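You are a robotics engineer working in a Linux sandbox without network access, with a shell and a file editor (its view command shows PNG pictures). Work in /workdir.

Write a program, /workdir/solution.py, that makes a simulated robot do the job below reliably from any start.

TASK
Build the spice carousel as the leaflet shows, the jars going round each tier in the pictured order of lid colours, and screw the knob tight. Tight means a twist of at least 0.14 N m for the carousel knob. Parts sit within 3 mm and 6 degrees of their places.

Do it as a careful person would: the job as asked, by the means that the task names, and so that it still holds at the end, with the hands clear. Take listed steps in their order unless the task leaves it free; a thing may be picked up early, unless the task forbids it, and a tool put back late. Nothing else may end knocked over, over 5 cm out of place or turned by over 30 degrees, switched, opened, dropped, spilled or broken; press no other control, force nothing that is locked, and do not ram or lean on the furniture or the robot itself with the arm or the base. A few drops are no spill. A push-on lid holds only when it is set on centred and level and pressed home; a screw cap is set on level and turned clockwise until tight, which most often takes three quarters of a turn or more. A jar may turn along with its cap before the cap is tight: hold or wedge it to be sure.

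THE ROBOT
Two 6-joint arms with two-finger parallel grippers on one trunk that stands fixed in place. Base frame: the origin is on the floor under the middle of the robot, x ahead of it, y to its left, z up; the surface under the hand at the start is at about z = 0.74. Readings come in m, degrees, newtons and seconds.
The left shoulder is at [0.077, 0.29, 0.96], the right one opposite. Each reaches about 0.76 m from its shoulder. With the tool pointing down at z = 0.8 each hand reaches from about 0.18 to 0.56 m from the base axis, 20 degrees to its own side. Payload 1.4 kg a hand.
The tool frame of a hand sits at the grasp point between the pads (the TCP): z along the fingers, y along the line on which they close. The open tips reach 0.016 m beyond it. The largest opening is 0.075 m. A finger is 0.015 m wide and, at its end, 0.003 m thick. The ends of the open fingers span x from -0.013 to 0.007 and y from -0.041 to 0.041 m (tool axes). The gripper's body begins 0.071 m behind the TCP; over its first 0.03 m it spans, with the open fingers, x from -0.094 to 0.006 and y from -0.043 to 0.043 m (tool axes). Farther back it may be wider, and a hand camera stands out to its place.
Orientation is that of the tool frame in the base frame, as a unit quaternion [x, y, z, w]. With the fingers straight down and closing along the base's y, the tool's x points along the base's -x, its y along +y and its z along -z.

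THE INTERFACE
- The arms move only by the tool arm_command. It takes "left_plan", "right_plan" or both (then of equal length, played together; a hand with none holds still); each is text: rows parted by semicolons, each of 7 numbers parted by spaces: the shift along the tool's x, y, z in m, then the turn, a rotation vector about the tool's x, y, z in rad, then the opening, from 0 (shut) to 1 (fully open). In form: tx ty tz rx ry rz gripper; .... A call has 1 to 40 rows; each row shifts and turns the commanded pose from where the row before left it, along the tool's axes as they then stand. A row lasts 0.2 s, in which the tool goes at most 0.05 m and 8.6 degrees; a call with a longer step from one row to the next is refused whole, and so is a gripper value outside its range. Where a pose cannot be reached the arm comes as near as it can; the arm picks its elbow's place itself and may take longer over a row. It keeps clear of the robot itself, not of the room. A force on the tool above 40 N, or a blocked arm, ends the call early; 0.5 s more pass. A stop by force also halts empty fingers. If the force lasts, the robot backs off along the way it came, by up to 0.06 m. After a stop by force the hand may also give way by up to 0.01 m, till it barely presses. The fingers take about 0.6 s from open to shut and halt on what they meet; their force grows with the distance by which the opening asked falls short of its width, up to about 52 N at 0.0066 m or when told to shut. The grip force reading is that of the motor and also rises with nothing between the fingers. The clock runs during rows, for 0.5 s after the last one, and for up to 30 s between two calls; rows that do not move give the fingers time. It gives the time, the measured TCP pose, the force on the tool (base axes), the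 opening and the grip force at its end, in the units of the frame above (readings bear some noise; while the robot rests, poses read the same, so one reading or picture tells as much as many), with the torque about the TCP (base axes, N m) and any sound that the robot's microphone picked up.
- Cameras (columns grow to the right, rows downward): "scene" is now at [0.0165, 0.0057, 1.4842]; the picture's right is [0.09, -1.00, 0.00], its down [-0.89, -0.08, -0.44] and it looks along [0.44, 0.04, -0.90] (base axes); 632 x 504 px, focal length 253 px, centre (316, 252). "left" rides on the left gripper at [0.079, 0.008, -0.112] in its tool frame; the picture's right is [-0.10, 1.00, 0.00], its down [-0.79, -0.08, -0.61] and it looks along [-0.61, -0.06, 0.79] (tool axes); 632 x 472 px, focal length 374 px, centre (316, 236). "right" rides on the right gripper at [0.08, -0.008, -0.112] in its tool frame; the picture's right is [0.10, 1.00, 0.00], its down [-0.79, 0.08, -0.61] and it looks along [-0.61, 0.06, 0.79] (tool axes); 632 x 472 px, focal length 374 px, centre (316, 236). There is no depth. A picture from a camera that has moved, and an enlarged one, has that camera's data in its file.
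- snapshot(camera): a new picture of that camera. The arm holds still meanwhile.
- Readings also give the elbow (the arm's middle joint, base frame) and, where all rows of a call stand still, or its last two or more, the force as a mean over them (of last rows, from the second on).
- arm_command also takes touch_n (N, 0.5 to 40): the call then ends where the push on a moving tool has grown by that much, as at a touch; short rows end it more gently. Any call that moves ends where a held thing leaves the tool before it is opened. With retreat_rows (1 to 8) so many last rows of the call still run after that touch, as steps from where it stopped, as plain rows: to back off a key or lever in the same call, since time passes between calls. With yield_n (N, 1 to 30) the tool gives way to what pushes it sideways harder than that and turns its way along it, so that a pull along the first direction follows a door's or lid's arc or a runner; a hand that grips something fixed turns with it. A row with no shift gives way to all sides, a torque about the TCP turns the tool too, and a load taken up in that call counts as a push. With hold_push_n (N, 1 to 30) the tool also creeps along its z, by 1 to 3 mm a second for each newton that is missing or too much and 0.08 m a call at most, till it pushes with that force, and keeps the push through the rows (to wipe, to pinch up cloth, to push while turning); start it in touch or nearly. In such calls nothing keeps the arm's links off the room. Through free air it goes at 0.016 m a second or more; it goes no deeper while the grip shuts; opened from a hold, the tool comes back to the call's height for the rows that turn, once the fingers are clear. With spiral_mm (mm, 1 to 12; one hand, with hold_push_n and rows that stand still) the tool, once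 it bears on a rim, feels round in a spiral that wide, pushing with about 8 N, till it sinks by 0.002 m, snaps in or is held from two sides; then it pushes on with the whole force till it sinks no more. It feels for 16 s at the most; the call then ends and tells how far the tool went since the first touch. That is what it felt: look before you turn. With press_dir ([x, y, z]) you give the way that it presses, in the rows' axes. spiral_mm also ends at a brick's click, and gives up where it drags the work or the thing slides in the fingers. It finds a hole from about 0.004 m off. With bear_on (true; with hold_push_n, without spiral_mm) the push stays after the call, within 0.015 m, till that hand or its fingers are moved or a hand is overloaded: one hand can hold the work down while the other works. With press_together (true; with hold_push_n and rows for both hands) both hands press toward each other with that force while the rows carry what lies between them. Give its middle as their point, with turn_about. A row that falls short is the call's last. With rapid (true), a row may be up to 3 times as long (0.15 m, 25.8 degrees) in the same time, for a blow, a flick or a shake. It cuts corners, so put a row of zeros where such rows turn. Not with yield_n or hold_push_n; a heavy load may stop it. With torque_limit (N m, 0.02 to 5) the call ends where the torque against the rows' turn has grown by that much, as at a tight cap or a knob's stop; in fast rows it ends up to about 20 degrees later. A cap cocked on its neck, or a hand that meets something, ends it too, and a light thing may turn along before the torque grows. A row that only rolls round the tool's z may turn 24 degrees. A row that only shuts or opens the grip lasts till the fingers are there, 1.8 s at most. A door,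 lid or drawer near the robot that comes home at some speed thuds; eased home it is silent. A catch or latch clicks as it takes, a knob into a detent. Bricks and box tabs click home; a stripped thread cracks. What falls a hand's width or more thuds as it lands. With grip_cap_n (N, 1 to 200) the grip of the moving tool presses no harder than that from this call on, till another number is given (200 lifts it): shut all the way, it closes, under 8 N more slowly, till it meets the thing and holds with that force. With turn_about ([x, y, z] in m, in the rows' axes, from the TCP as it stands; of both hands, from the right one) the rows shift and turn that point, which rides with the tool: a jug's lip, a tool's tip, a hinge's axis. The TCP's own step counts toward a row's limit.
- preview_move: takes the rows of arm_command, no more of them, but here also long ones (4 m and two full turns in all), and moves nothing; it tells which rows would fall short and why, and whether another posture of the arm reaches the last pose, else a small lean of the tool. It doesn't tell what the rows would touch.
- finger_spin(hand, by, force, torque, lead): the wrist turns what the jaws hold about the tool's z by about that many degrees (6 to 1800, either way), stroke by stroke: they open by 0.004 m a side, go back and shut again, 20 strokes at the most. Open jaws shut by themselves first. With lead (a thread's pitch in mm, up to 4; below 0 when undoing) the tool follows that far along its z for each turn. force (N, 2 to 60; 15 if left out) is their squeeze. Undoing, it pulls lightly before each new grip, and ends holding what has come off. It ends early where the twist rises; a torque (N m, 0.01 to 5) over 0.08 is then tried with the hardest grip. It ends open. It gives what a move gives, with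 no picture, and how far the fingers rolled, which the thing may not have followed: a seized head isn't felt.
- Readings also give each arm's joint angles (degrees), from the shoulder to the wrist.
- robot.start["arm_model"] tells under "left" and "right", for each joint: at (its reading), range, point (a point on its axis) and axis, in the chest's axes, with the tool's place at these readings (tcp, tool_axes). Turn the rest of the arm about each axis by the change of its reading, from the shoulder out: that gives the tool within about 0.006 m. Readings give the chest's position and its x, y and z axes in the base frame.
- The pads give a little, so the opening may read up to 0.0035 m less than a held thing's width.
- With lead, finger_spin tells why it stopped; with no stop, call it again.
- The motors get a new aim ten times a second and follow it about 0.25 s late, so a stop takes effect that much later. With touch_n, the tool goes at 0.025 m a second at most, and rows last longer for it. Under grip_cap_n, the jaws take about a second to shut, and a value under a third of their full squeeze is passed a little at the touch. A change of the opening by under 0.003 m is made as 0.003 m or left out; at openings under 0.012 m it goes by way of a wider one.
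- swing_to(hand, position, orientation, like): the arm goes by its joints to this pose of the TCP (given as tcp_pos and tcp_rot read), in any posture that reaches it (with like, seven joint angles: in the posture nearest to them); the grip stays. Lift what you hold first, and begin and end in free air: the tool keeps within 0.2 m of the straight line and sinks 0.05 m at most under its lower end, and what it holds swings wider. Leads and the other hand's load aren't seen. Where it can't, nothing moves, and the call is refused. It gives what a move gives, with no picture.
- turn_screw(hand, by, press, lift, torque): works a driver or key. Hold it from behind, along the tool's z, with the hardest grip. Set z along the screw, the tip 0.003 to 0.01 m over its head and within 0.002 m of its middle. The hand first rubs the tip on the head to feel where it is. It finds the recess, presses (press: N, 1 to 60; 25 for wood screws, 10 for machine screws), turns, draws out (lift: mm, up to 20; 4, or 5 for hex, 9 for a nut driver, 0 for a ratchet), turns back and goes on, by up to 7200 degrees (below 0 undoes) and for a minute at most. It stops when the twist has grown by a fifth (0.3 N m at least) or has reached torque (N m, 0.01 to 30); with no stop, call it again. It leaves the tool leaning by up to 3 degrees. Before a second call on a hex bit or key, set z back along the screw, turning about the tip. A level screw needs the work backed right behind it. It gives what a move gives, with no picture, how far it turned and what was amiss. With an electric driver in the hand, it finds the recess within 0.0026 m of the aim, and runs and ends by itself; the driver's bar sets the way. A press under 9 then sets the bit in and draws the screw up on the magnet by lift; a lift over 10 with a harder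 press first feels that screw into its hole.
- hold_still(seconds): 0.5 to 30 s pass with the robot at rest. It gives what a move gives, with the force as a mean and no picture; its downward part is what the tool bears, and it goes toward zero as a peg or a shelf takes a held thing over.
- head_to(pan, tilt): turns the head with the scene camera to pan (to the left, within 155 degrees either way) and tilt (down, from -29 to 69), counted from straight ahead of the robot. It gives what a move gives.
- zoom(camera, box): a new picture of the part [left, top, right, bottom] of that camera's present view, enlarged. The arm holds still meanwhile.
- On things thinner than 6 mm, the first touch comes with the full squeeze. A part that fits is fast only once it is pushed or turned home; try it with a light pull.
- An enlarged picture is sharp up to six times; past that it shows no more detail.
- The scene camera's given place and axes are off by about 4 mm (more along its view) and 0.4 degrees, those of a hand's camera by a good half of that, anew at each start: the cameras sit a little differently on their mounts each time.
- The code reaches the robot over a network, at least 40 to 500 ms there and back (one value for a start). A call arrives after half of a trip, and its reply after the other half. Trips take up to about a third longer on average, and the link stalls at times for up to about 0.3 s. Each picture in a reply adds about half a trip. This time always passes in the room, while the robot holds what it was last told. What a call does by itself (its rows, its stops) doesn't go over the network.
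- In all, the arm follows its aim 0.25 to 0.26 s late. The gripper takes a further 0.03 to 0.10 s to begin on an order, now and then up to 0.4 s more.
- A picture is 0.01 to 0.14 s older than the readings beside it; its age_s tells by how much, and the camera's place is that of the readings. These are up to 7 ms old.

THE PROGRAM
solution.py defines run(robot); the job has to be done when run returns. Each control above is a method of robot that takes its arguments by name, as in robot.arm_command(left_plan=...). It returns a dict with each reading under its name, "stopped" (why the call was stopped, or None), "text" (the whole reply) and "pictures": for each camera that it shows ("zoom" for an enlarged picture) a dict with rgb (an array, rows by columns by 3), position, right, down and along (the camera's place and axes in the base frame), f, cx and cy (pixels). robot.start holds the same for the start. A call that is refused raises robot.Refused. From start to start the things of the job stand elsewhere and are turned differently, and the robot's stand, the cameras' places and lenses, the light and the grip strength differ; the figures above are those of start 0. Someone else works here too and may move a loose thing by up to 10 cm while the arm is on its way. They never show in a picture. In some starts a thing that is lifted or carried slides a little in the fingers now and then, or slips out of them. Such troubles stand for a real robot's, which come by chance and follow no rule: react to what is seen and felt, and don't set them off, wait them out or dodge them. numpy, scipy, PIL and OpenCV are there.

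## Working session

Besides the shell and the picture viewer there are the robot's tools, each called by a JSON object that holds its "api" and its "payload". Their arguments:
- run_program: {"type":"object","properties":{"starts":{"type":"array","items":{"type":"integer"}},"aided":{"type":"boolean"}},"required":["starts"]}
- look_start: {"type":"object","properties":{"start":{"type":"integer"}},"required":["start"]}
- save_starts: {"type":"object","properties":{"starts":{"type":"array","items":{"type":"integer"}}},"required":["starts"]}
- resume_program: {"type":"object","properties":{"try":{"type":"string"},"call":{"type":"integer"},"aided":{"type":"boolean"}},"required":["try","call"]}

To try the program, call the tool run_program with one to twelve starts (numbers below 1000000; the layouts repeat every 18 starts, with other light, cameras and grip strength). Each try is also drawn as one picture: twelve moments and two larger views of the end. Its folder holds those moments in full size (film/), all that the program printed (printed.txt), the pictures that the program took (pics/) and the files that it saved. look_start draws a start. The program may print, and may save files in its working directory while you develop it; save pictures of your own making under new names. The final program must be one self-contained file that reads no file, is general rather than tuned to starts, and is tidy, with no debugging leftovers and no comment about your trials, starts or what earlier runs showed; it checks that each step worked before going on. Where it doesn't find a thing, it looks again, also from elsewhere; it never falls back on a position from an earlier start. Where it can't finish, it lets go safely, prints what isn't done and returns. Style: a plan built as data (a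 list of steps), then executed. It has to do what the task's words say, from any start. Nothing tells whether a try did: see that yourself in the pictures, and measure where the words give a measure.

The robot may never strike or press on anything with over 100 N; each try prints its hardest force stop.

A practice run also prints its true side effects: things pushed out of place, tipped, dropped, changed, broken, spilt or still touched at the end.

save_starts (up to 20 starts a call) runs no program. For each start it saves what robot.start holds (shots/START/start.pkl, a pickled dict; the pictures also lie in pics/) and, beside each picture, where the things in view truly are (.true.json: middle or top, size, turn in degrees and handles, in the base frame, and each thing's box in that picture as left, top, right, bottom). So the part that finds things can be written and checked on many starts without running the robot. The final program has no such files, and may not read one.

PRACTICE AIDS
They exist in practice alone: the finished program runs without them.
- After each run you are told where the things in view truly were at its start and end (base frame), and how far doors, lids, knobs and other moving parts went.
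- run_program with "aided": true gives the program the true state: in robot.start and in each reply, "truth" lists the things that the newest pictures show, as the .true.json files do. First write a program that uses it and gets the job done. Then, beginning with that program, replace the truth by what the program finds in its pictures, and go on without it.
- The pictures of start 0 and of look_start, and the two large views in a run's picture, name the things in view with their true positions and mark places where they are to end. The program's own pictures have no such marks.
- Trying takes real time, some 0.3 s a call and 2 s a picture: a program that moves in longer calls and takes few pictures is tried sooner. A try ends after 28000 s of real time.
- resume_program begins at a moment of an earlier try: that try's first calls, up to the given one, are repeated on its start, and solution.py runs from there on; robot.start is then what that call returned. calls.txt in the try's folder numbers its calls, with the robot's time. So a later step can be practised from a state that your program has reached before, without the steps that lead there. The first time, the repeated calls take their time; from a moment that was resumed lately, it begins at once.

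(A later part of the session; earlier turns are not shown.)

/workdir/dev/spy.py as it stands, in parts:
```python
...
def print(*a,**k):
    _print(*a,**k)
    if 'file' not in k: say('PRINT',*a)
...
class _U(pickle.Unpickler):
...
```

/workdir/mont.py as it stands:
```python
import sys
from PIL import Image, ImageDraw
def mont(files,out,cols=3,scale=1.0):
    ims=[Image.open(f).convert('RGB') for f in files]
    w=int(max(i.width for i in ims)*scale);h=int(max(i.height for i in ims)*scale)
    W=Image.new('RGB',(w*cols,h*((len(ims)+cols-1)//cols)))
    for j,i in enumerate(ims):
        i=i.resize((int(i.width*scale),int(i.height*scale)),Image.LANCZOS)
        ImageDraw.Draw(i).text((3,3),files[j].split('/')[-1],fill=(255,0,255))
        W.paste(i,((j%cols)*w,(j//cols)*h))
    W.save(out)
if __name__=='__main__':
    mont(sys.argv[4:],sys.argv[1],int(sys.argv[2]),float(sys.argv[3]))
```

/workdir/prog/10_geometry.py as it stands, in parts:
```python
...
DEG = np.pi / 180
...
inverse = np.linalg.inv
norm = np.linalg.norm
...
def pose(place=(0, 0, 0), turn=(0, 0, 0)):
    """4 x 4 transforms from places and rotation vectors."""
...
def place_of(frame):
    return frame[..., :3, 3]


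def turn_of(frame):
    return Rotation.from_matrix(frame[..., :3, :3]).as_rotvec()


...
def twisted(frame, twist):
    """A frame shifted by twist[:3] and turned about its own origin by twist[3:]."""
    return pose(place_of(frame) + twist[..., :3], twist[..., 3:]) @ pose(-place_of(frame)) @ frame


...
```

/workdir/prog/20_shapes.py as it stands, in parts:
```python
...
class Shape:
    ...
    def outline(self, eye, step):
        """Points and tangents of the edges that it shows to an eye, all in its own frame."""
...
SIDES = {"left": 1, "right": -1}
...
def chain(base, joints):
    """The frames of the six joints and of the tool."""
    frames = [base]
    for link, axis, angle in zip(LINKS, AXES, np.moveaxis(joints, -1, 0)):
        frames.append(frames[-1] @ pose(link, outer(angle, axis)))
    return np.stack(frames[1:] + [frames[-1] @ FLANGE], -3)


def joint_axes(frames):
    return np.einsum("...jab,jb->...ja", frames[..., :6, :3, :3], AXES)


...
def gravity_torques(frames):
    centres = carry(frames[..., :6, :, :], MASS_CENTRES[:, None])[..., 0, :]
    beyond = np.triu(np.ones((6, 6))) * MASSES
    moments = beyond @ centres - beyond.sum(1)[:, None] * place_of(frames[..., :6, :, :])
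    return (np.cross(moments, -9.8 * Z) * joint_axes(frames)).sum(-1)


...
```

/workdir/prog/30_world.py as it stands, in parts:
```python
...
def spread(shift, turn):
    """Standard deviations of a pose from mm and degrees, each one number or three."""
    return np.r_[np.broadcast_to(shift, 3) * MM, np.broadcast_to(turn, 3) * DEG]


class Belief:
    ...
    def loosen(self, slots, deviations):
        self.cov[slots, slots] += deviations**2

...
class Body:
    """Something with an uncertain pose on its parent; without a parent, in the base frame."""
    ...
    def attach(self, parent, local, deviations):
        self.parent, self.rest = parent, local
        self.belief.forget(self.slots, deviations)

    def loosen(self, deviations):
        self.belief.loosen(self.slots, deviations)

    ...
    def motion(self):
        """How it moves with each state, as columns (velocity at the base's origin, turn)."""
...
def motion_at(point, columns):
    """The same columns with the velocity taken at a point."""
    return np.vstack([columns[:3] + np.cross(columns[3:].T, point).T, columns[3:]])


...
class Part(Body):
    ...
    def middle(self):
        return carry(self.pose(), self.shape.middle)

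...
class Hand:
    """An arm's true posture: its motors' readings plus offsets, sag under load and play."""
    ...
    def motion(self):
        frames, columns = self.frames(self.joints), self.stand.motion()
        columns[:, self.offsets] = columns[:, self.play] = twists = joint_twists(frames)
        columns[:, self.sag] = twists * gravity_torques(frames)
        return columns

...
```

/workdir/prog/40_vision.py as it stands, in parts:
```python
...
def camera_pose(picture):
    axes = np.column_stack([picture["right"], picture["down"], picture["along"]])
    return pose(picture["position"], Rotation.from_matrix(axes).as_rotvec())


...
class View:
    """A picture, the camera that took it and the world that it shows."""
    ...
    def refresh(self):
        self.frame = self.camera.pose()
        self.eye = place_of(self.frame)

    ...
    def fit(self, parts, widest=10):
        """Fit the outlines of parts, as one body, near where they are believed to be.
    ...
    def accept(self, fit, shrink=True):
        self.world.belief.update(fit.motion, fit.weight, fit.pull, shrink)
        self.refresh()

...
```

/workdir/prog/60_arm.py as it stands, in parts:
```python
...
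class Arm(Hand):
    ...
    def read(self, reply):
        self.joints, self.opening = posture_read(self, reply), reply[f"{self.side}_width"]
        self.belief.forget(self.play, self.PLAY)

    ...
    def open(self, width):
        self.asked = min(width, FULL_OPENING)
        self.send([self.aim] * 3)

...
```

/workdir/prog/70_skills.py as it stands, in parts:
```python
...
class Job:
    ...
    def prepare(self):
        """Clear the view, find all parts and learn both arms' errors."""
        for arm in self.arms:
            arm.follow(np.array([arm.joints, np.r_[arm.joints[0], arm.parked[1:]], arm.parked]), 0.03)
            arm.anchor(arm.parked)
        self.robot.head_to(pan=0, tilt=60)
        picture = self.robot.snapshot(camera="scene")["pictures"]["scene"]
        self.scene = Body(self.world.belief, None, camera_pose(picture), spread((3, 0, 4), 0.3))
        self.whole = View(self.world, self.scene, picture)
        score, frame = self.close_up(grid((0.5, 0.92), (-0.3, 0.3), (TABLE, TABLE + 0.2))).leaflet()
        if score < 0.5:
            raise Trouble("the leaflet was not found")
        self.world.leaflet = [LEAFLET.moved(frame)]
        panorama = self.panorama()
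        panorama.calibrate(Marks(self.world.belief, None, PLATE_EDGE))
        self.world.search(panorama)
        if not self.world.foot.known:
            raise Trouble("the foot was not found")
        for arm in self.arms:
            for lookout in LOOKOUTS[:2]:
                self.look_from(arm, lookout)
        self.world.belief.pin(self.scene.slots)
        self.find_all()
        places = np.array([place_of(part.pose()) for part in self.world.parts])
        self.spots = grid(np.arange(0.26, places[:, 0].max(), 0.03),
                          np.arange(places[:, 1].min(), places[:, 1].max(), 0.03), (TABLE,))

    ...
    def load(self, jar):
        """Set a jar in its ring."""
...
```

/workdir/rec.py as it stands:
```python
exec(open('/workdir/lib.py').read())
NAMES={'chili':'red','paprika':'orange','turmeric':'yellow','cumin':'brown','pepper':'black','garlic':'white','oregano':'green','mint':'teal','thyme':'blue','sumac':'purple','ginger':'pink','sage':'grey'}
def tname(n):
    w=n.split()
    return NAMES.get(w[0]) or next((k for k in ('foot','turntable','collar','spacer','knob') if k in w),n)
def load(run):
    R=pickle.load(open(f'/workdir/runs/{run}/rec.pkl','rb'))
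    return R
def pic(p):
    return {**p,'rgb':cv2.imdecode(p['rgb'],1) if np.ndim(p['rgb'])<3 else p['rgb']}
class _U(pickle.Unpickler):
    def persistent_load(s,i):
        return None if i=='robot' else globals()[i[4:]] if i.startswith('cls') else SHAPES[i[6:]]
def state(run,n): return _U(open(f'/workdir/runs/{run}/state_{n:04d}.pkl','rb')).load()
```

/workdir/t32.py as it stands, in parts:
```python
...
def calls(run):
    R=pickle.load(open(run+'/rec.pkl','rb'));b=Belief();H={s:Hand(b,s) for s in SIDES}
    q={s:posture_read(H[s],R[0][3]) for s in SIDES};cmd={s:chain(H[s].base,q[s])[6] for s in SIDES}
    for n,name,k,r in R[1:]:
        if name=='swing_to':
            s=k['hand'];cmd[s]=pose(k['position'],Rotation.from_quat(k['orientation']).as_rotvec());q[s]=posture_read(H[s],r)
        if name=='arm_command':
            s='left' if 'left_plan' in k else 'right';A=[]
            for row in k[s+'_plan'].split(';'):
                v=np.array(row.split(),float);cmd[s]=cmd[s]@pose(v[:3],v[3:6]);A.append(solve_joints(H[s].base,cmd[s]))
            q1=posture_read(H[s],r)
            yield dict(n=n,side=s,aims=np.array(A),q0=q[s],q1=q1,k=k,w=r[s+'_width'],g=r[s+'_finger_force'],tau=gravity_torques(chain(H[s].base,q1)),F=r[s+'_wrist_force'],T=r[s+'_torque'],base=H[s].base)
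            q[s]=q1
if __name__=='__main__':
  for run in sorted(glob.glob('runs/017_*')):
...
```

```bash
cd /workdir/runs/017_start5 && python3 ../../mont.py /workdir/pics/m.jpg 3 0.62 ov_0128.jpg ov_0131.jpg ov_0134.jpg ov_0194.jpg ov_0206.jpg ov_0209.jpg; grep -n "view\|belief" dev.txt | sed -n '1,60p' | cut -c1-150
```

```text
13:#18 view left: turntable 1.00 foot 0.97 teal 0.99 pink 0.98 white 0.92 knob 0.98 | missing []
14:      belief-truth foot [ 1.01  4.14 -0.49] tilt 0.0/0 [0.416, 0.042, 0.834] -94.0
18:#21 view left: blue 0.88 green 0.99 foot 1.00 collar 0.98 yellow 0.86 grey 1.00 | missing []
19:      belief-truth foot [ 0.64  4.41 -0.48] tilt 0.0/0 [0.416, 0.042, 0.834] -94.0
26:#26 view right: turntable 0.72 brown 0.99 grey 0.92 orange 0.99 black 0.97 yellow 0.97 foot 1.00 knob 0.83 | missing []
27:      belief-truth foot [ 0.87  4.08 -0.47] tilt 0.0/0 [0.416, 0.042, 0.834] -94.0
31:#29 view right: foot 0.94 blue 0.96 purple 0.97 green 0.91 collar 1.00 collar 1.00 spacer 1.00 | missing []
32:      belief-truth foot [ 0.58  3.6  -0.45] tilt 0.0/0 [0.416, 0.042, 0.834] -94.0
41:#34 view left: turntable 0.98 foot 0.97 teal 0.98 pink 0.94 collar 0.94 knob 0.95 orange 0.82 | missing []
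42:      belief-truth foot [ 0.51  3.58 -0.41] tilt 0.0/0 [0.416, 0.042, 0.834] -94.0 collar [ 0.38  3.79 -0.  ] tilt 0.0/0 [0.376, 0.177, 0.746] 70.0
43:#35 view scene: foot 0.99 turntable 1.00 blue 0.86 purple 0.97 spacer 1.00 collar 0.96 collar 0.98 knob 0.87 | missing []
44:      belief-truth foot [ 0.56  3.59 -0.4 ] tilt 0.0/0 [0.416, 0.042, 0.834] -94.0 collar [ 0.46  3.81 -0.  ] tilt 0.0/0 [0.376, 0.177, 0.746] 70.0
47:#37 view left: foot 1.00 turntable 0.93 collar 0.99 pink 0.80 teal 0.95 purple 0.64 | missing []
48:      belief-truth foot [ 0.54  3.61 -0.39] tilt 0.0/0 [0.416, 0.042, 0.834] -94.0 collar [ 0.32  3.96 -0.02] tilt 0.0/0 [0.376, 0.177, 0.746] 70.0
52:#40 view left: turntable 0.98 foot 0.98 pink 0.93 collar 0.98 knob 0.93 teal 1.00 orange 0.80 | missing []
53:      belief-truth foot [ 0.52  3.6  -0.36] tilt 0.0/0 [0.416, 0.042, 0.834] -94.0 collar [-0.41  3.18  0.72] tilt 0.8/1 [0.371, 0.181, 0.828] 71.0
57:#43 view left: turntable 0.94 foot 0.95 yellow 0.95 knob 0.90 grey 0.95 collar 1.00 brown 0.99 orange 0.96 | missing []
58:      belief-truth foot [ 0.56  3.59 -0.36] tilt 0.0/0 [0.416, 0.042, 0.834] -94.0 collar [-0.37  4.85  1.55] tilt 0.9/1 [0.414, 0.044, 0.955] 31.0
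61:#45 view left: turntable 0.94 foot 0.97 yellow 0.93 knob 0.88 grey 0.92 collar 1.00 brown 0.99 orange 0.95 | missing []
62:      belief-truth foot [ 0.54  3.57 -0.36] tilt 0.0/0 [0.416, 0.042, 0.834] -94.0 collar [-1.14  4.38  1.69] tilt 0.4/1 [0.416, 0.043, 0.935] 31.0
63:#46 view scene: foot 0.99 orange 0.96 yellow 0.95 knob 0.68 teal 0.96 collar 0.98 | missing []
64:      belief-truth foot [ 0.58  3.54 -0.34] tilt 0.0/0 [0.416, 0.042, 0.834] -94.0 collar [0.61 2.98 0.21] tilt 0.1/1 [0.416, 0.043, 0.935] 31.0
72:#51 view left: turntable 0.94 foot 0.94 yellow 0.95 knob 0.88 grey 0.94 orange 0.94 brown 1.00 | missing []
73:      belief-truth foot [ 0.56  3.35 -0.34] tilt 0.0/0 [0.416, 0.042, 0.834] -94.0 collar [0.58 3.35 0.16] tilt 0.0/0 [0.416, 0.042, 0.764] 31.0
74:#52 view scene: foot 0.98 orange 0.95 yellow 0.95 teal 0.94 collar 0.95 knob 0.68 blue 1.00 | missing []
75:      belief-truth foot [ 0.53  3.5  -0.33] tilt 0.0/0 [0.416, 0.042, 0.834] -94.0 collar [0.39 3.44 0.04] tilt 0.0/0 [0.416, 0.042, 0.764] 31.0
81:#55 view left: turntable 0.98 white 0.90 pink 0.93 | missing []
82:      belief-truth foot [ 0.56  3.52 -0.33] tilt 0.0/0 [0.416, 0.042, 0.834] -94.0 turntable [0.25 3.7  0.  ] tilt 0.0/0 [0.43, 0.39, 0.76] -90.0
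83:#56 view scene: turntable 0.99 red 0.95 purple 0.96 teal 0.97 white 0.85 pink 0.91 spacer 1.00 | missing []
84:      belief-truth foot [ 0.56  3.53 -0.33] tilt 0.0/0 [0.416, 0.042, 0.834] -94.0 turntable [-0.    3.74  0.  ] tilt 0.0/0 [0.43, 0.39, 0.76] -90.
87:#58 view left: turntable 0.94 white 0.95 | missing []
88:      belief-truth foot [ 0.61  3.5  -0.33] tilt 0.0/0 [0.416, 0.042, 0.834] -94.0 turntable [-0.14  3.7   0.01] tilt 0.0/0 [0.43, 0.39, 0.76] -90.
91:#60 view left: turntable 0.92 white 0.98 | missing []
92:      belief-truth foot [ 0.57  3.49 -0.34] tilt 0.0/0 [0.416, 0.042, 0.834] -94.0 turntable [-0.14  3.55 -0.01] tilt 0.0/0 [0.43, 0.39, 0.76] -90.
95:#62 view left: turntable 0.93 white 0.93 | missing []
96:      belief-truth foot [ 0.59  3.45 -0.34] tilt 0.0/0 [0.416, 0.042, 0.834] -94.0 turntable [-0.15  3.51 -0.02] tilt 0.0/0 [0.43, 0.39, 0.76] -90.
100:#65 view left: turntable 0.92 white 0.88 pink 0.98 | missing []
101:      belief-truth foot [ 0.61  3.48 -0.34] tilt 0.0/0 [0.416, 0.042, 0.834] -94.0 turntable [-0.5   4.18 -0.03] tilt 2.0/2 [0.424, 0.388, 0.841] 
105:#68 view left: turntable 0.94 turntable 0.95 grey 0.93 | missing []
106:      belief-truth foot [ 0.63  3.47 -0.34] tilt 0.0/0 [0.416, 0.042, 0.834] -94.0 turntable [-1.07  4.25  0.37] tilt 1.7/2 [0.415, 0.044, 0.963] 
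109:#70 view left: turntable 0.89 turntable 0.94 grey 0.95 | missing []
110:      belief-truth foot [ 0.66  3.47 -0.35] tilt 0.0/0 [0.416, 0.042, 0.834] -94.0 turntable [-0.98  4.47  0.84] tilt 0.1/0 [0.415, 0.044, 0.946] 
111:#71 view scene: turntable 0.95 foot 1.00 yellow 0.97 orange 0.98 teal 0.97 collar 0.97 | missing []
112:      belief-truth foot [ 0.51  3.48 -0.33] tilt 0.0/0 [0.416, 0.042, 0.834] -94.0 turntable [-0.54  3.28  0.4 ] tilt 0.2/0 [0.415, 0.044, 0.946] 
115:#73 view left: turntable 0.93 turntable 0.95 grey 0.93 | missing []
116:      belief-truth foot [ 0.53  3.49 -0.34] tilt 0.0/0 [0.416, 0.042, 0.834] -94.0 turntable [-0.12  4.35  0.29] tilt 1.1/1 [0.415, 0.043, 0.944] 
117:#74 view scene: turntable 0.95 foot 1.00 yellow 0.96 orange 0.98 teal 0.97 collar 0.92 | missing []
118:      belief-truth foot [ 0.46  3.48 -0.33] tilt 0.0/0 [0.416, 0.042, 0.834] -94.0 turntable [0.44 3.48 0.23] tilt 1.0/1 [0.415, 0.043, 0.944] -14
121:#76 view left: turntable 0.94 turntable 0.94 grey 0.94 | missing []
122:      belief-truth foot [ 0.48  3.48 -0.34] tilt 0.0/0 [0.416, 0.042, 0.834] -94.0 turntable [ 0.33  4.19 -0.61] tilt 0.8/1 [0.414, 0.043, 0.949] 
123:#77 view scene: turntable 0.96 foot 1.00 yellow 0.98 orange 0.98 teal 0.97 collar 0.93 | missing []
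124:      belief-truth foot [ 0.43  3.48 -0.33] tilt 0.0/0 [0.416, 0.042, 0.834] -94.0 turntable [ 0.67  3.66 -0.58] tilt 0.8/1 [0.414, 0.043, 0.949] 
127:#79 view left: turntable 0.94 turntable 0.94 grey 0.94 | missing []
128:      belief-truth foot [ 0.45  3.47 -0.33] tilt 0.0/0 [0.416, 0.042, 0.834] -94.0 turntable [ 0.68  3.1  -0.28] tilt 0.9/1 [0.414, 0.043, 0.948] 
129:#80 view scene: turntable 0.96 foot 1.00 yellow 0.98 orange 0.98 teal 0.97 collar 0.88 | missing []
130:      belief-truth foot [ 0.42  3.48 -0.33] tilt 0.0/0 [0.416, 0.042, 0.834] -94.0 turntable [ 0.81  3.76 -0.37] tilt 0.9/1 [0.414, 0.042, 0.948] 
133:#82 view left: turntable 0.94 turntable 0.94 grey 0.91 | missing []
134:      belief-truth foot [ 0.43  3.48 -0.33] tilt 0.0/0 [0.416, 0.042, 0.834] -94.0 turntable [0.4  3.98 0.24] tilt 0.3/0 [0.416, 0.043, 0.95] -148
135:#83 view scene: turntable 0.96 foot 1.00 yellow 0.99 orange 0.97 teal 0.99 collar 0.88 | missing []
136:      belief-truth foot [ 0.41  3.48 -0.33] tilt 0.0/0 [0.416, 0.042, 0.834] -94.0 turntable [0.39 3.71 0.13] tilt 0.3/0 [0.416, 0.043, 0.95] -148
```

View /workdir/pics/m.jpg

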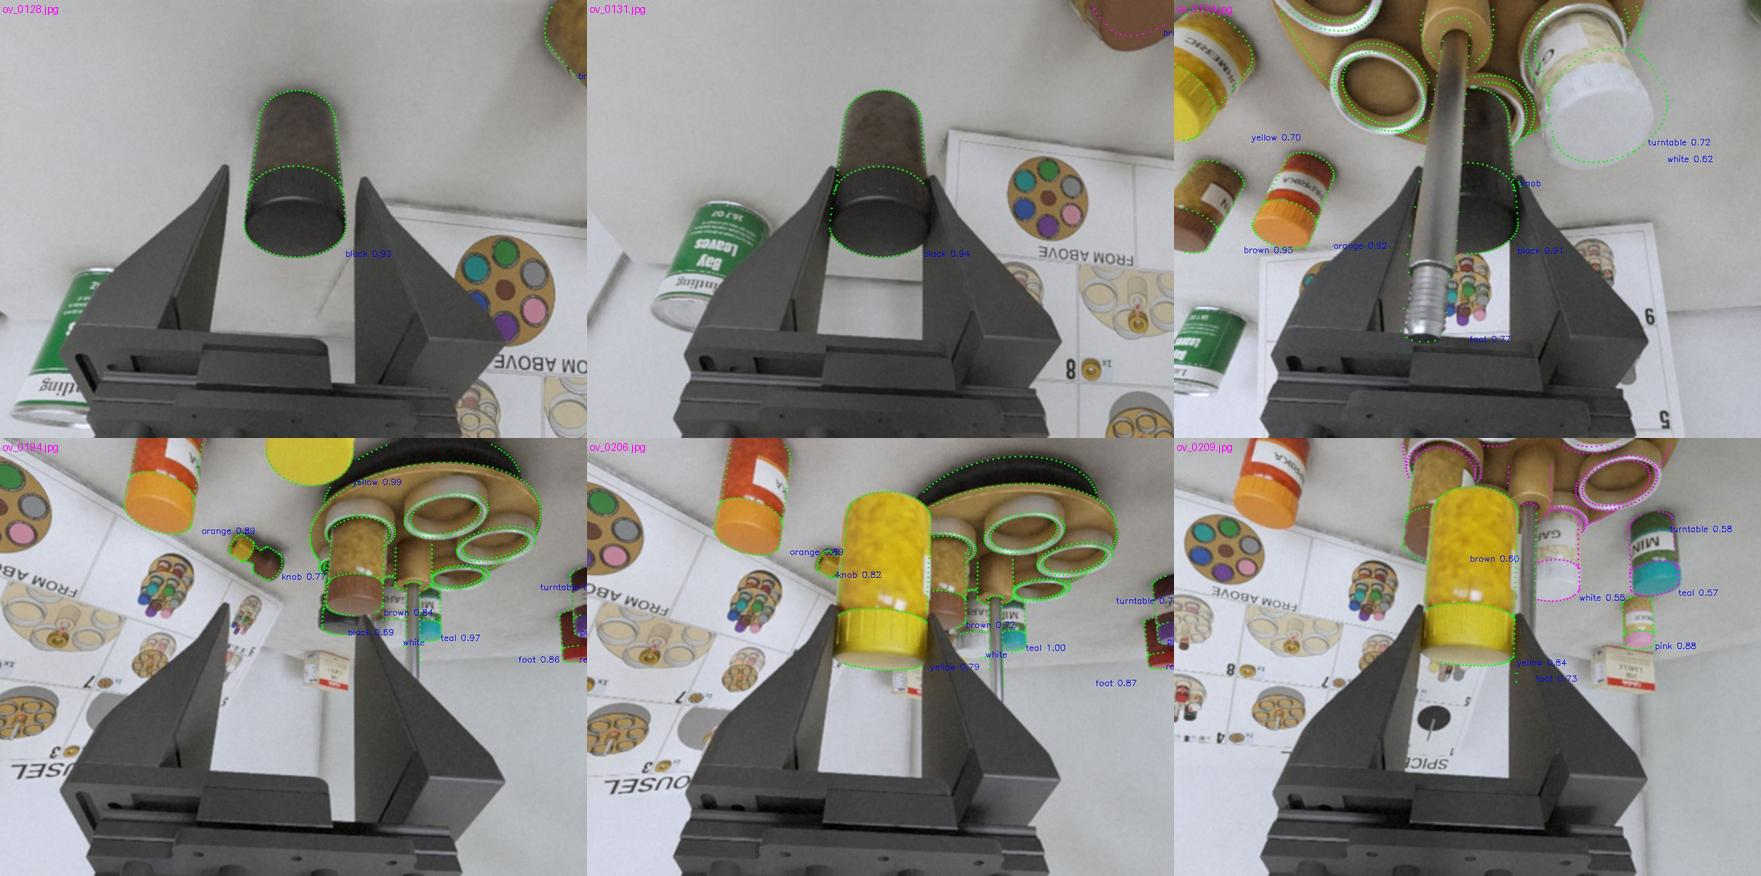

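```bash
cd /workdir && cat lib.py; cat > t33.py <<'E'
# measure the hand cameras' true poses with parts at their true places
exec(open('t32.py').read().split("if __name__")[0])
def measure(run):
    R=pickle.load(open(run+'/rec.pkl','rb'));job=_U(open(sorted(glob.glob(run+'/state*'))[0],'rb')).load();w=job.world;b=w.belief
    Hand.PLAY=np.array([.3,.3,.3,.7,.7,.5])*DEG
    for a in job.arms: a.stand.loosen(spread((4,4,1),.2))
    C={c['n']:c for c in calls(run)};out=[];last={}
    for n,name,k,r in R[1:]:
        if n in C: last[C[n]['side']]=C[n]
        if name!='snapshot' or k['camera']=='scene': continue
        for a in job.arms: a.read(r)
        a=job.arms[list(SIDES).index(k['camera'])];free=list(w.parts);good=[]
        for p in w.parts: p.known=False
        for t in r['truth']:
            p=next((p for p in free if p.name==tname(t['name'])),None)
            if not p or p.name=='knob': continue
            free.remove(p);p.known=True;c=np.array(t['centre']);held=r[a.side+'_finger_force']>10 and norm(c-place_of(a.pose()))<.05
            p.attach(None,pose(c-p.shape.height/2*Z,(t['yaw']*DEG+(YAW if p.name=='turntable' else 0))*Z),spread(.5,(.1,.1,.5)) if c[2]<.776 or p.name=='foot' else spread(1,(1,1,1)))
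            if not held: good.append(p)
        v=View(w,a.camera,pic(r['pictures'][a.side]))
        if not good: continue
        f=v.fit(good,14)
        if f: v.accept(f,False)
        g=[]
        for p in sorted(good,key=lambda p:-len(p.outline(v,p.pose())[0])):
            f=v.fit([p],3)
            if f:
                g.append(f.grade)
                if f.grade>.72: v.accept(f)
        sd=np.sqrt(np.diag(b.cov)[a.play])/DEG;c=last[a.side]
        out.append(dict(n=n,side=a.side,q=a.joints,cam=a.camera.pose(),read=camera_pose(r['pictures'][a.side]),info=inverse((lambda M:M@b.cov@M.T)(motion_at(place_of(a.camera.pose()),a.camera.motion()))),play=b.mean[a.play].copy(),cov=b.cov[np.ix_(a.play,a.play)].copy(),g=g,held=r[a.side+'_finger_force']>10,w=r[a.side+'_width'],aim=c['aims'][-1],q0=c['q0'],F=r[a.side+'_wrist_force'],T=r[a.side+'_torque']))
        print(n,a.side[0],'H' if out[-1]['held'] else ' ','%d %.2f'%(len(g),np.median(g) if g else 0),'play',(b.mean[a.play]/DEG).round(1),'tau',gravity_torques(chain(a.base,a.joints))[1:5].round(2),'lag',((c['aims'][-1]-a.joints)/DEG).round(1),flush=True)
    pickle.dump(out,open(run+'/meas.pkl','wb'))
YAW=0
if __name__=='__main__':
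    run=sys.argv[1];job=_U(open(sorted(glob.glob(run+'/state*'))[0],'rb')).load();R=pickle.load(open(run+'/rec.pkl','rb'))
    for t in R[0][3]['truth']:
        if 'turntable' in t['name']:
            p=min(job.world.parts,key=lambda p:norm(p.middle()[0]-t['centre']));YAW=((turn_of(p.pose())[2]/DEG-t['yaw']+15)%60-15);print(YAW);YAW=round(YAW/30)*30*DEG
    measure(run)
E
python3 t33.py runs/017_start5 > /tmp/m5.txt; grep -v " l " /tmp/m5.txt
```

```text
import glob,os
os.environ['OPENBLAS_NUM_THREADS']='1'
for _f in sorted(glob.glob('/workdir/prog/[0-8]*.py')): exec(compile(open(_f).read(),_f,'exec'))
import pickle,time,sys
from PIL import Image
np.set_printoptions(precision=3,suppress=True,linewidth=170)
def overlay(v,parts,sc=1,grades={}):
    im=(np.clip(v.image*.62,0,1)**.8*255).astype(np.uint8)
    if sc!=1: im=cv2.resize(im,None,fx=sc,fy=sc,interpolation=cv2.INTER_CUBIC)
    for p in parts:
        u,n,s=v.edges([p],np.zeros(6))
        for x in u: cv2.circle(im,tuple(((x+.5)*sc*16-8).astype(int)),14,(0,255,0) if grades.get(p,1)>SEEN else (255,0,255),-1,cv2.LINE_AA,4)
        if len(u): cv2.putText(im,p.name+(' %.2f'%grades[p] if p in grades else ''),tuple((u.max(0)*sc).astype(int)),0,.45,(0,0,255),1)
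    return im
29.99769394355684
30.5322679384644Traceback (most recent call last):
  File "/workdir/t33.py", line 40, in <module>
    measure(run)
    ~~~~~~~^^^^^
  File "/workdir/t33.py", line 11, in measure
    for a in job.arms: a.read(r)
                       ~~~~~~^^^
  File "/workdir/prog/60_arm.py", line 36, in read
    self.joints, self.opening = posture_read(self, reply), reply[f"{self.side}_width"]
                                ~~~~~~~~~~~~^^^^^^^^^^^^^
  File "/workdir/prog/60_arm.py", line 6, in posture_read
    swing, shoulder, _, elbow, pitch, bend, roll = reply[f"{hand.side}_joint angles"]
                                                   ~~~~~^^^^^^^^^^^^^^^^^^^^^^^^^^^^^
KeyError: 'left_joint angles'
```

```bash
cd /workdir && python3 - <<'E'
s=open('t33.py').read()
s=s.replace("""        if name!='snapshot' or k['camera']=='scene': continue
        for a in job.arms: a.read(r)
""","""        if 'left_joint angles' in r: rd=r
        if name!='snapshot' or k['camera']=='scene': continue
        r={**rd,**r}
        for a in job.arms: a.read(r)
""")
open('t33.py','w').write(s)
E
python3 t33.py runs/017_start5 > /tmp/m5.txt; grep -v " l " /tmp/m5.txt
```

```text
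29.99769394355684
30.5322679384644
26 r   6 0.99 play [-0.   0.1  0.  -0.1  0.   0.1] tau [ 6.08  5.7   0.38 -0.  ] lag [ 0.1  0.2 -1.   0.3 -0.3  0.4]
29 r   7 1.00 play [0.  0.1 0.  0.  0.1 0.1] tau [5.18 5.46 0.11 0.  ] lag [ 0.   0.1 -0.5  0.3  0.1 -0. ]
121 r   2 0.90 play [0.4 0.1 0.2 0.7 0.3 0.6] tau [12.5   5.93  0.52  0.  ] lag [ 0.   0.9 -0.6  0.2  0.1  0. ]
124 r   2 0.91 play [0.1 0.1 0.1 0.2 0.4 0.1] tau [12.68  5.78  0.52  0.  ] lag [-0.1  0.6 -0.4 -0.4  0.2  0.1]
126 r   2 0.97 play [0.1 0.1 0.1 0.1 0.5 0.3] tau [12.72  5.72  0.5   0.  ] lag [ 0.  -0.3 -0.6  0.2 -0.1  0. ]
128 r   2 0.95 play [0.1 0.1 0.1 0.1 0.5 0.3] tau [12.73  5.74  0.51  0.  ] lag [ 0.1 -0.3 -0.4 -0.  -0.1 -0. ]
131 r H 1 0.89 play [0.2 0.1 0.2 0.9 0.2 0.1] tau [12.68  5.89  0.48  0.  ] lag [ 0.1 -1.5  0.9 -0.8 -0.1 -0. ]
134 r H 6 0.88 play [0.5 0.  0.2 1.1 0.5 0.3] tau [13.3   5.69  0.33  0.12] lag [ 0.1  0.  -0.7  0.  -0.3 -0. ]
136 r H 6 0.89 play [0.5 0.1 0.2 1.4 0.5 0.3] tau [13.58  5.62  0.38  0.12] lag [ 0.3  1.  -0.5  0.4  0.  -0. ]
141 r H 5 0.90 play [0.7 0.  0.1 1.2 0.3 0.1] tau [13.7   5.73  0.5   0.07] lag [ 0.  -0.2  0.   0.1 -0.3  0.3]
143 r H 5 0.93 play [ 0.3  0.1  0.1  0.3 -0.1  0.4] tau [13.56  5.85  0.47  0.07] lag [ 0.  -0.6 -1.2  0.3 -0.3 -0.1]
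145 r H 5 0.92 play [ 0.2 -0.   0.   0.3 -0.1  0.4] tau [13.48  5.88  0.5   0.07] lag [ 0.1  0.2 -0.1  0.1 -0.1 -0.1]
147 r H 5 0.92 play [ 0.2  0.   0.   0.1 -0.1  0.3] tau [13.49  5.87  0.48  0.07] lag [ 0.1  0.  -0.3  0.3 -0.1 -0.1]
149 r H 5 0.92 play [ 0.2  0.1  0.1  0.  -0.1  0.3] tau [13.47  5.86  0.46  0.07] lag [ 0.1 -0.8  0.  -0.1  0.1 -0. ]
151 r H 5 0.91 play [ 0.1  0.   0.  -0.  -0.1  0.4] tau [13.38  5.87  0.47  0.07] lag [ 0.1 -0.4 -0.  -0.3 -0.1 -0. ]
155 r   6 0.93 play [ 0.1  0.   0.1  0.2 -0.1  0.3] tau [13.41  5.84  0.48  0.07] lag [ 0.2 -0.7  0.8 -0.4  0.  -0.2]
168 r   3 0.97 play [-0.2  0.2 -0.2 -1.2 -0.8 -0.3] tau [ 8.42  5.99  1.04 -0.07] lag [-0.  -0.4  0.7 -0.5  0.1 -0.2]
171 r   5 0.92 play [-0.1  0.2 -0.4 -0.9 -0.6 -0.1] tau [ 8.77  4.96  1.02 -0.08] lag [-0.2 -0.   0.  -0.6  0.2 -0. ]
173 r   5 0.91 play [-0.2  0.  -0.3 -0.7 -0.5 -0. ] tau [ 8.77  4.88  1.02 -0.08] lag [-0.  -0.4 -0.1  0.   0.   0.1]
176 r H 4 0.95 play [-0.3  0.1 -0.  -0.8 -0.4 -0.1] tau [ 8.2   5.85  1.   -0.08] lag [ 0.  -0.3 -1.2  0.1  0.   0. ]
179 r H 7 0.96 play [-0.6  0.2 -0.2 -0.8 -0.6  0.4] tau [ 9.09  6.14  0.9  -0.16] lag [ 0.  -0.6 -0.4 -0.7  0.1 -0. ]
181 r H 6 0.93 play [-0.6  0.  -0.  -0.8 -0.6  0.3] tau [ 9.21  5.6   0.89 -0.16] lag [-0.1 -0.5 -0.3 -1.2  0.2 -0.1]
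183 r H 6 0.87 play [-0.5 -0.  -0.1 -0.7 -0.6  0.4] tau [ 9.32  5.62  0.9  -0.15] lag [ 0.  -0.5 -0.3 -0.7  0.2 -0.1]
185 r H 6 0.88 play [-0.5  0.1 -0.1 -0.6 -0.6  0.3] tau [ 9.32  5.6   0.92 -0.15] lag [ 0.1 -0.7 -0.7 -0.   0.2 -0.1]
187 r H 6 0.87 play [-0.2 -0.1 -0.  -0.6 -0.7  0.2] tau [ 9.27  5.64  0.92 -0.15] lag [-0.1 -0.2 -1.  -0.   0.5  0. ]
191 r   7 0.94 play [-0.6  0.2 -0.1 -0.6 -0.5  0.3] tau [ 9.05  6.21  0.95 -0.15] lag [-0.1 -0.1 -0.7  0.4  0.3 -0.1]
194 r   9 0.97 play [-0.1  0.3 -0.  -0.8 -0.5  0.2] tau [ 6.58  5.88  1.01 -0.1 ] lag [-0.1 -0.2 -0.1  0.2  0.2  0.1]
197 r   7 0.85 play [-0.2 -0.1 -0.1 -0.4 -0.6  0.1] tau [ 7.16  4.63  1.01 -0.1 ] lag [-0.  -0.3 -0.4  0.2  0.3 -0. ]
199 r   7 0.83 play [-0.2 -0.1 -0.1 -0.4 -0.5  0. ] tau [ 7.19  4.6   1.01 -0.1 ] lag [-0.1 -0.3 -0.2  0.1  0.1  0.1]
201 r   7 0.83 play [-0.1 -0.  -0.1 -0.4 -0.5  0. ] tau [ 7.17  4.6   1.   -0.1 ] lag [-0.1 -0.3  0.1 -0.3  0.1  0.1]
203 r   7 0.85 play [-0.1 -0.1 -0.1 -0.3 -0.4  0. ] tau [ 7.11  4.55  0.99 -0.1 ] lag [ 0.1 -0.2 -0.1 -0.3  0.   0.1]
206 r H 7 0.98 play [-0.1  0.3  0.1 -0.7 -0.4  0.1] tau [ 6.51  5.81  0.99 -0.1 ] lag [-0.1 -0.4 -0.  -0.5  0.2  0.1]
209 r H 6 0.92 play [-0.4  0.4  0.2 -0.9 -0.5  0.9] tau [7.67 6.12 0.94 0.13] lag [-0.  -0.5 -0.6 -0.9 -1.  -0.1]
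211 r H 5 0.93 play [-0.6  0.5 -0.  -0.8 -0.6  0.8] tau [7.96 5.52 0.95 0.13] lag [-0.2 -0.4 -0.6 -0.6  0.   0.1]
213 r H 6 0.90 play [-0.5  0.5 -0.  -0.8 -0.5  0.7] tau [7.98 5.5  0.96 0.13] lag [ 0.1 -0.5 -0.4 -0.4 -0.4  0. ]
215 r H 5 0.91 play [-0.6  0.4 -0.  -0.7 -0.5  0.6] tau [7.98 5.53 0.96 0.14] lag [-0.  -0.4 -0.4 -0.5 -0.4 -0.2]
219 r   8 0.95 play [-0.6  0.4 -0.  -0.7 -0.4  0.7] tau [7.59 6.19 0.99 0.13] lag [-0.   0.2 -0.5 -0.2 -0.3 -0. ]
251 r   9 0.96 play [-0.1  0.2 -0.1 -0.9 -0.1 -0. ] tau [5.11 5.52 0.2  0.01] lag [-0.2 -0.3  0.2  0.6 -0.   0.1]
254 r   6 0.97 play [ 0.1  0.3 -0.  -0.9  0.5 -0.4] tau [3.02 5.5  0.09 0.14] lag [ 0.2  0.1 -0.2  0.7 -0.4 -0.3]
257 r   8 0.95 play [-0.3  0.  -0.1 -0.5 -0.3 -0. ] tau [8.7  5.37 0.44 0.03] lag [ 0.1  0.3 -0.2  0.1 -0.2 -0. ]
260 r   2 0.98 play [ 0.2  0.   0.  -0.2  0.8 -0.2] tau [5.19 5.5  0.16 0.01] lag [-0.   0.1 -0.2  0.2 -0.   0.3]
263 r   1 0.98 play [-0.  -0.  -0.  -0.2  0.2 -0.1] tau [ 7.68  5.91  0.75 -0.02] lag [ 0.1 -0.  -0.1 -0.1 -0.4  0. ]
277 r   4 0.88 play [ 0.3 -0.1  0.1  0.6  0.5  0.2] tau [12.46  5.82  0.44  0.02] lag [-0.1  0.9 -0.5  0.2  0.1  0.1]
280 r   3 1.00 play [-0.1 -0.1 -0.   0.1  0.4  0.1] tau [12.58  5.72  0.43  0.02] lag [ 0.1  0.5  0.1 -0.4 -0.   0.2]
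282 r   3 0.96 play [-0.  -0.  -0.   0.1  0.4  0.2] tau [12.59  5.68  0.41  0.02] lag [-0.1 -0.  -0.2  0.1  0.   0.2]
284 r   3 0.94 play [-0.2 -0.  -0.  -0.   0.4  0.1] tau [12.55  5.63  0.39  0.01] lag [-0.  -0.  -0.9  0.3 -0.   0. ]
287 r H 3 0.86 play [ 0.2 -0.   0.1  0.7  0.3  0.1] tau [12.56  5.78  0.39  0.01] lag [ 0.3 -0.7  0.1 -0.2 -0.  -0.1]
290 r H 9 0.95 play [-0.6  0.1 -0.2 -0.7 -0.2  0.1] tau [10.97  5.52  0.12 -0.09] lag [-0.  -0.2 -0.2 -0.2  0.   0.3]
292 r H 8 0.96 play [-0.5  0.2 -0.2 -0.5 -0.3  0.1] tau [10.95  5.4   0.1  -0.09] lag [-0.1  0.2 -0.7  0.2  0.   0.1]
294 r H 8 0.96 play [-0.5  0.2 -0.1 -0.5 -0.1  0.2] tau [11.01  5.38  0.09 -0.09] lag [-0.  -0.7 -0.2 -0.   0.1  0.1]
298 r   11 0.95 play [-0.4  0.1 -0.2 -0.5 -0.3  0.1] tau [10.93  5.52  0.12 -0.09] lag [ 0.1 -0.2 -0.1 -0.  -0.  -0.1]
359 r   1 0.97 play [ 0.3 -0.1 -0.   0.3  0.4 -0.4] tau [ 6.36  5.6   0.75 -0.01] lag [-0.  -0.4 -0.1 -0.2 -0.2 -0.1]
362 r   1 0.90 play [ 0.5 -0.4 -0.1  0.7  0.2 -0.6] tau [ 6.91  4.38  0.75 -0.01] lag [-0.1  0.1 -0.5 -0.3  0.1  0. ]
364 r   1 0.90 play [ 0.6 -0.3 -0.   0.7  0.2 -0.5] tau [ 7.01  4.38  0.76 -0.01] lag [ 0.  -0.2 -0.1  0.1  0.   0.1]
367 r H 0 0.00 play [0. 0. 0. 0. 0. 0.] tau [ 6.4   5.55  0.74 -0.01] lag [-0.  -0.5 -0.6 -0.6  0.1  0.1]
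370 r H 1 0.95 play [-0.3 -0.  -0.  -0.1 -0.7 -0.2] tau [10.8   6.01  0.75 -0.01] lag [ 0.  -0.4 -0.5 -0.5  0.2 -0.1]
372 r H 1 0.96 play [-0.2  0.  -0.  -0.1 -0.6 -0.2] tau [10.79  6.09  0.72 -0.01] lag [-0.  -0.8 -0.8 -0.8  0.   0. ]
375 r H 1 0.96 play [-0.3  0.  -0.  -0.1 -0.6 -0.2] tau [10.66  6.13  0.74 -0.01] lag [-0.  -1.  -0.5 -0.4 -0.1 -0. ]
378 r H 1 0.96 play [-0.2  0.  -0.  -0.1 -0.6 -0.2] tau [10.87  6.07  0.71 -0.01] lag [ 0.1 -1.  -0.6 -0.7  0.   0. ]
381 r H 1 0.97 play [-0.3  0.  -0.  -0.  -0.6 -0.1] tau [10.86  6.08  0.72 -0.01] lag [-0.  -1.2 -0.9 -0.4  0.1  0.1]
384 r H 1 0.95 play [-0.3  0.  -0.  -0.1 -0.5 -0.2] tau [10.84  6.08  0.73 -0.01] lag [-0.1 -1.1 -0.4 -0.7 -0.   0.1]
390 r   4 0.97 play [-0.3  0.1 -0.2 -0.3 -0.3  0.5] tau [10.81  5.97  0.79 -0.01] lag [ 0.  -0.1  0.4 -0.2 -0.1  0.1]
```

```bash
cd /workdir && python3 - <<'E'
s=open('t33.py').read()
s=s.replace("""        sd=np.sqrt""","""        real=a.camera;first=real.pose();keep=(b.mean.copy(),b.cov.copy())
        for p in good: p.attach(None,p.rest,spread(.4,(.1,.1,.5)) if p.rest[2,3]<.742 else spread(.8,(1,1,1)))
        v.camera=Body(b,None,first,spread(15,4));v.refresh();g=[]
        for p in sorted(good,key=lambda p:-len(p.outline(v,p.pose())[0])):
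            f=v.fit([p],1.5)
            if f and f.grade>.75: v.accept(f);g.append(f.grade)
        cam,info=v.camera.pose(),inverse(b.cov[-6:,-6:]);b.mean,b.cov=keep
        sd=np.sqrt""")
s=s.replace("cam=a.camera.pose(),","cam=cam,").replace("info=inverse((lambda M:M@b.cov@M.T)(motion_at(place_of(a.camera.pose()),a.camera.motion()))),","info=info,")
s=s.replace("aim=c['aims'][-1],","aim=c['aims'][-1],aims=c['aims'],")
open('t33.py','w').write(s)
E
(python3 t33.py runs/017_start5 > /tmp/m5.txt; python3 t33.py runs/017_start0 > /tmp/m0.txt) & python3 t33.py runs/017_start3 > /tmp/m3.txt; wait
cat > t34.py <<'E'
exec(open('rec.py').read())
from scipy.optimize import least_squares
def data(run,side):
    D=[d for d in pickle.load(open(run+'/meas.pkl','rb')) if d['side']==side and len(d['g'])>=2]
    base=pose((.06,.3*SIDES[side],.96));q=np.array([d['q'] for d in D]);F=chain(base,q)
    mount=inverse(F[0,6])@D[0]['read'];cam=np.array([d['cam'] for d in D])
    W=np.array([np.linalg.cholesky(inverse(inverse(d['info'])+np.diag(spread(.2,.04)**2))).T for d in D])
    wt=np.array([d['held']*(.95 if d['w']>.033 else 1.7 if .0262<d['w']<.0268 else .4) for d in D])
    ax=joint_axes(F);lt=(np.cross(place_of(F[:,6:])-place_of(F[:,:6]),-Z)*ax).sum(-1)*wt[:,None]
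    return dict(D=D,base=base,q=q,mount=mount,cam=cam,W=W,tau=gravity_torques(F),lt=lt,lag=np.array([d['aim']-d['q'] for d in D])/DEG,F=F,dirn=np.sign(q-np.array([d['q0'] for d in D])),wt=wt)
def fit(d,feats,show=False):
    # feats: list of (joint, values)
    q=d['q'];A=np.zeros((len(q),6,len(feats)))
    for i,(j,v) in enumerate(feats): A[:,j,i]=v
    def res(x,raw=False):
        T=chain(twisted(d['base'],x[:6]*spread(1,1)),q+(x[12:18]+A@x[18:])*DEG)[:,6]@twisted(d['mount'],x[6:12]*spread(1,1))
        e=np.c_[place_of(d['cam'])-place_of(T),turn_of(d['cam']@inverse(T))]
        if raw: return e
        return np.r_[np.einsum('nij,nj->ni',d['W'],e).ravel(),x[:6]/(7,7,2,.5,.5,.5),x[6:12]/(2,2,2,.3,.3,.3),x[12:]/4]
    r=least_squares(res,np.zeros(18+len(feats)),loss='soft_l1',f_scale=2)
    return r.cost/len(q),r.x,res(r.x,True)
def cands(d):
    out={}
    for j in range(6):
        t=d['tau'][:,j]+d['lt'][:,j];q=d['q'][:,j]
        out[f'q{j}']=[(j,q)];out[f'sc{j}']=[(j,np.sin(q)),(j,np.cos(q))];out[f'sc2{j}']=[(j,np.sin(2*q)),(j,np.cos(2*q))];out[f'lag{j}']=[(j,d['lag'][:,j])];out[f'dir{j}']=[(j,d['dirn'][:,j])]
        if 0<j<5: out[f'tau{j}']=[(j,t)];out[f'load{j}']=[(j,d['lt'][:,j])];out[f'held{j}']=[(j,d['wt'])]
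        if j in(3,4): out[f'sign{j}']=[(j,np.tanh(t/.05))]
    return out
if __name__=='__main__':
  for run in sorted(glob.glob('runs/017_*')):
    for side in SIDES:
        d=data(run,side);c=cands(d);F=[];cost=fit(d,F)[0];print(run,side,len(d['q']),'none %.1f'%cost,'| old %.1f'%fit(d,[(j,d['tau'][:,j]) for j in range(1,5)])[0])
        for it in range(5):
            sc={k:fit(d,F+v) for k,v in c.items()};k=min(sc,key=lambda k:sc[k][0]);F+=c.pop(k)
            print('   ',k,'%.1f'%sc[k][0],sc[k][1][18:].round(2),'next',[(a,round(float(sc[a][0]),1)) for a in sorted(sc,key=lambda k:sc[k][0])[1:4]],flush=True)
E
python3 t34.py
```

```text
runs/017_start0 left 47 none 2.4 | old 1.7
    tau1 1.9 [0.06] next [('sc1', 2.0), ('sc21', 2.0), ('q1', 2.0)]
    sc25 1.7 [ 0.06 -0.14 -0.01] next [('sc5', 1.8), ('sc20', 1.8), ('sc0', 1.8)]
    lag1 1.7 [ 0.06 -0.14 -0.01 -0.04] next [('dir0', 1.7), ('sc21', 1.7), ('sc1', 1.7)]
    sc21 1.6 [ 0.07 -0.15 -0.01 -0.05  0.11  0.1 ] next [('sc1', 1.6), ('dir0', 1.6), ('sc20', 1.6)]
    dir0 1.5 [ 0.07 -0.15 -0.01 -0.05  0.11  0.1  -0.02] next [('sc23', 1.5), ('sc3', 1.5), ('sc1', 1.5)]
runs/017_start0 right 50 none 2.5 | old 1.8
    tau1 2.0 [0.05] next [('q1', 2.0), ('sc1', 2.0), ('sc21', 2.0)]
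    sc2 1.8 [0.08 0.19 0.03] next [('sc3', 1.8), ('q3', 1.8), ('q2', 1.8)]
    dir0 1.7 [ 0.09  0.19  0.03 -0.02] next [('sc24', 1.8), ('sc4', 1.8), ('sc25', 1.8)]
    sc24 1.7 [ 0.09  0.19  0.03 -0.02 -0.18 -0.19] next [('sc4', 1.7), ('sc25', 1.7), ('sc5', 1.7)]
    tau3 1.6 [ 0.08  0.12 -0.02 -0.02 -0.31 -0.18  0.3 ] next [('sc3', 1.6), ('q3', 1.6), ('sc20', 1.6)]
runs/017_start3 left 38 none 2.6 | old 2.0
    sc4 2.3 [-0.22 -0.86] next [('sc24', 2.3), ('tau1', 2.4), ('tau4', 2.4)]
    lag1 2.1 [-0.24 -0.86 -0.09] next [('tau1', 2.1), ('tau2', 2.2), ('sc21', 2.2)]
    tau1 2.0 [-0.25 -0.68 -0.07  0.02] next [('sign3', 2.0), ('tau2', 2.0), ('lag5', 2.0)]
    lag5 1.9 [-0.21 -0.62 -0.07  0.02  0.65] next [('sign3', 1.9), ('tau3', 1.9), ('sc5', 2.0)]
    sign3 1.8 [-0.34 -0.51 -0.07  0.02  0.63  0.16] next [('tau3', 1.8), ('sc3', 1.9), ('sc23', 1.9)]
runs/017_start3 right 55 none 3.0 | old 2.6
    dir0 2.7 [-0.05] next [('tau1', 2.8), ('held4', 2.8), ('sc1', 2.8)]
    tau1 2.3 [-0.06  0.04] next [('sc1', 2.4), ('sc21', 2.4), ('sc2', 2.4)]
    held4 2.2 [-0.06  0.04 -0.09] next [('sc24', 2.2), ('lag4', 2.2), ('lag0', 2.2)]
    lag0 2.1 [-0.05  0.04 -0.11 -0.21] next [('sc3', 2.1), ('sc24', 2.1), ('lag3', 2.1)]
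    lag4 2.0 [-0.05  0.04 -0.1  -0.24 -0.11] next [('sc24', 2.0), ('sc3', 2.0), ('sc23', 2.0)]
runs/017_start5 left 43 none 3.3 | old 2.7
    tau1 2.9 [0.06] next [('sc21', 3.0), ('sc1', 3.0), ('sc22', 3.1)]
    lag1 2.8 [ 0.05 -0.11] next [('sc24', 2.8), ('sc4', 2.8), ('sc21', 2.8)]
    sc24 2.7 [ 0.05 -0.11 -0.1  -0.11] next [('sc4', 2.7), ('q4', 2.7), ('sign4', 2.7)]
    tau3 2.6 [ 0.05 -0.1  -0.18 -0.15  0.28] next [('tau2', 2.6), ('lag3', 2.6), ('tau4', 2.6)]
    dir4 2.5 [ 0.05 -0.1  -0.16 -0.15  0.3  -0.03] next [('tau4', 2.5), ('load4', 2.6), ('held4', 2.6)]
runs/017_start5 right 50 none 21.5 | old 17.5
    sign4 16.5 [0.82] next [('sc24', 17.7), ('sc4', 17.9), ('q4', 18.8)]
    sc24 14.0 [1.62 2.23 3.35] next [('sc4', 14.1), ('sc0', 15.4), ('sc20', 15.4)]
    sc1 13.1 [ 1.67  2.24  3.18 -1.26 -1.53] next [('sc21', 13.1), ('sc0', 13.3), ('sc20', 13.3)]
    sc0 12.2 [ 1.56  1.62  2.87 -1.31 -1.61  1.09  2.63] next [('sc20', 12.3), ('sc2', 12.4), ('sc22', 12.5)]
    sc2 11.6 [ 1.61  1.97  3.37 -1.66 -1.19  1.06  2.5  -0.44 -0.32] next [('sc22', 11.7), ('q2', 11.7), ('sc23', 11.8)]
```

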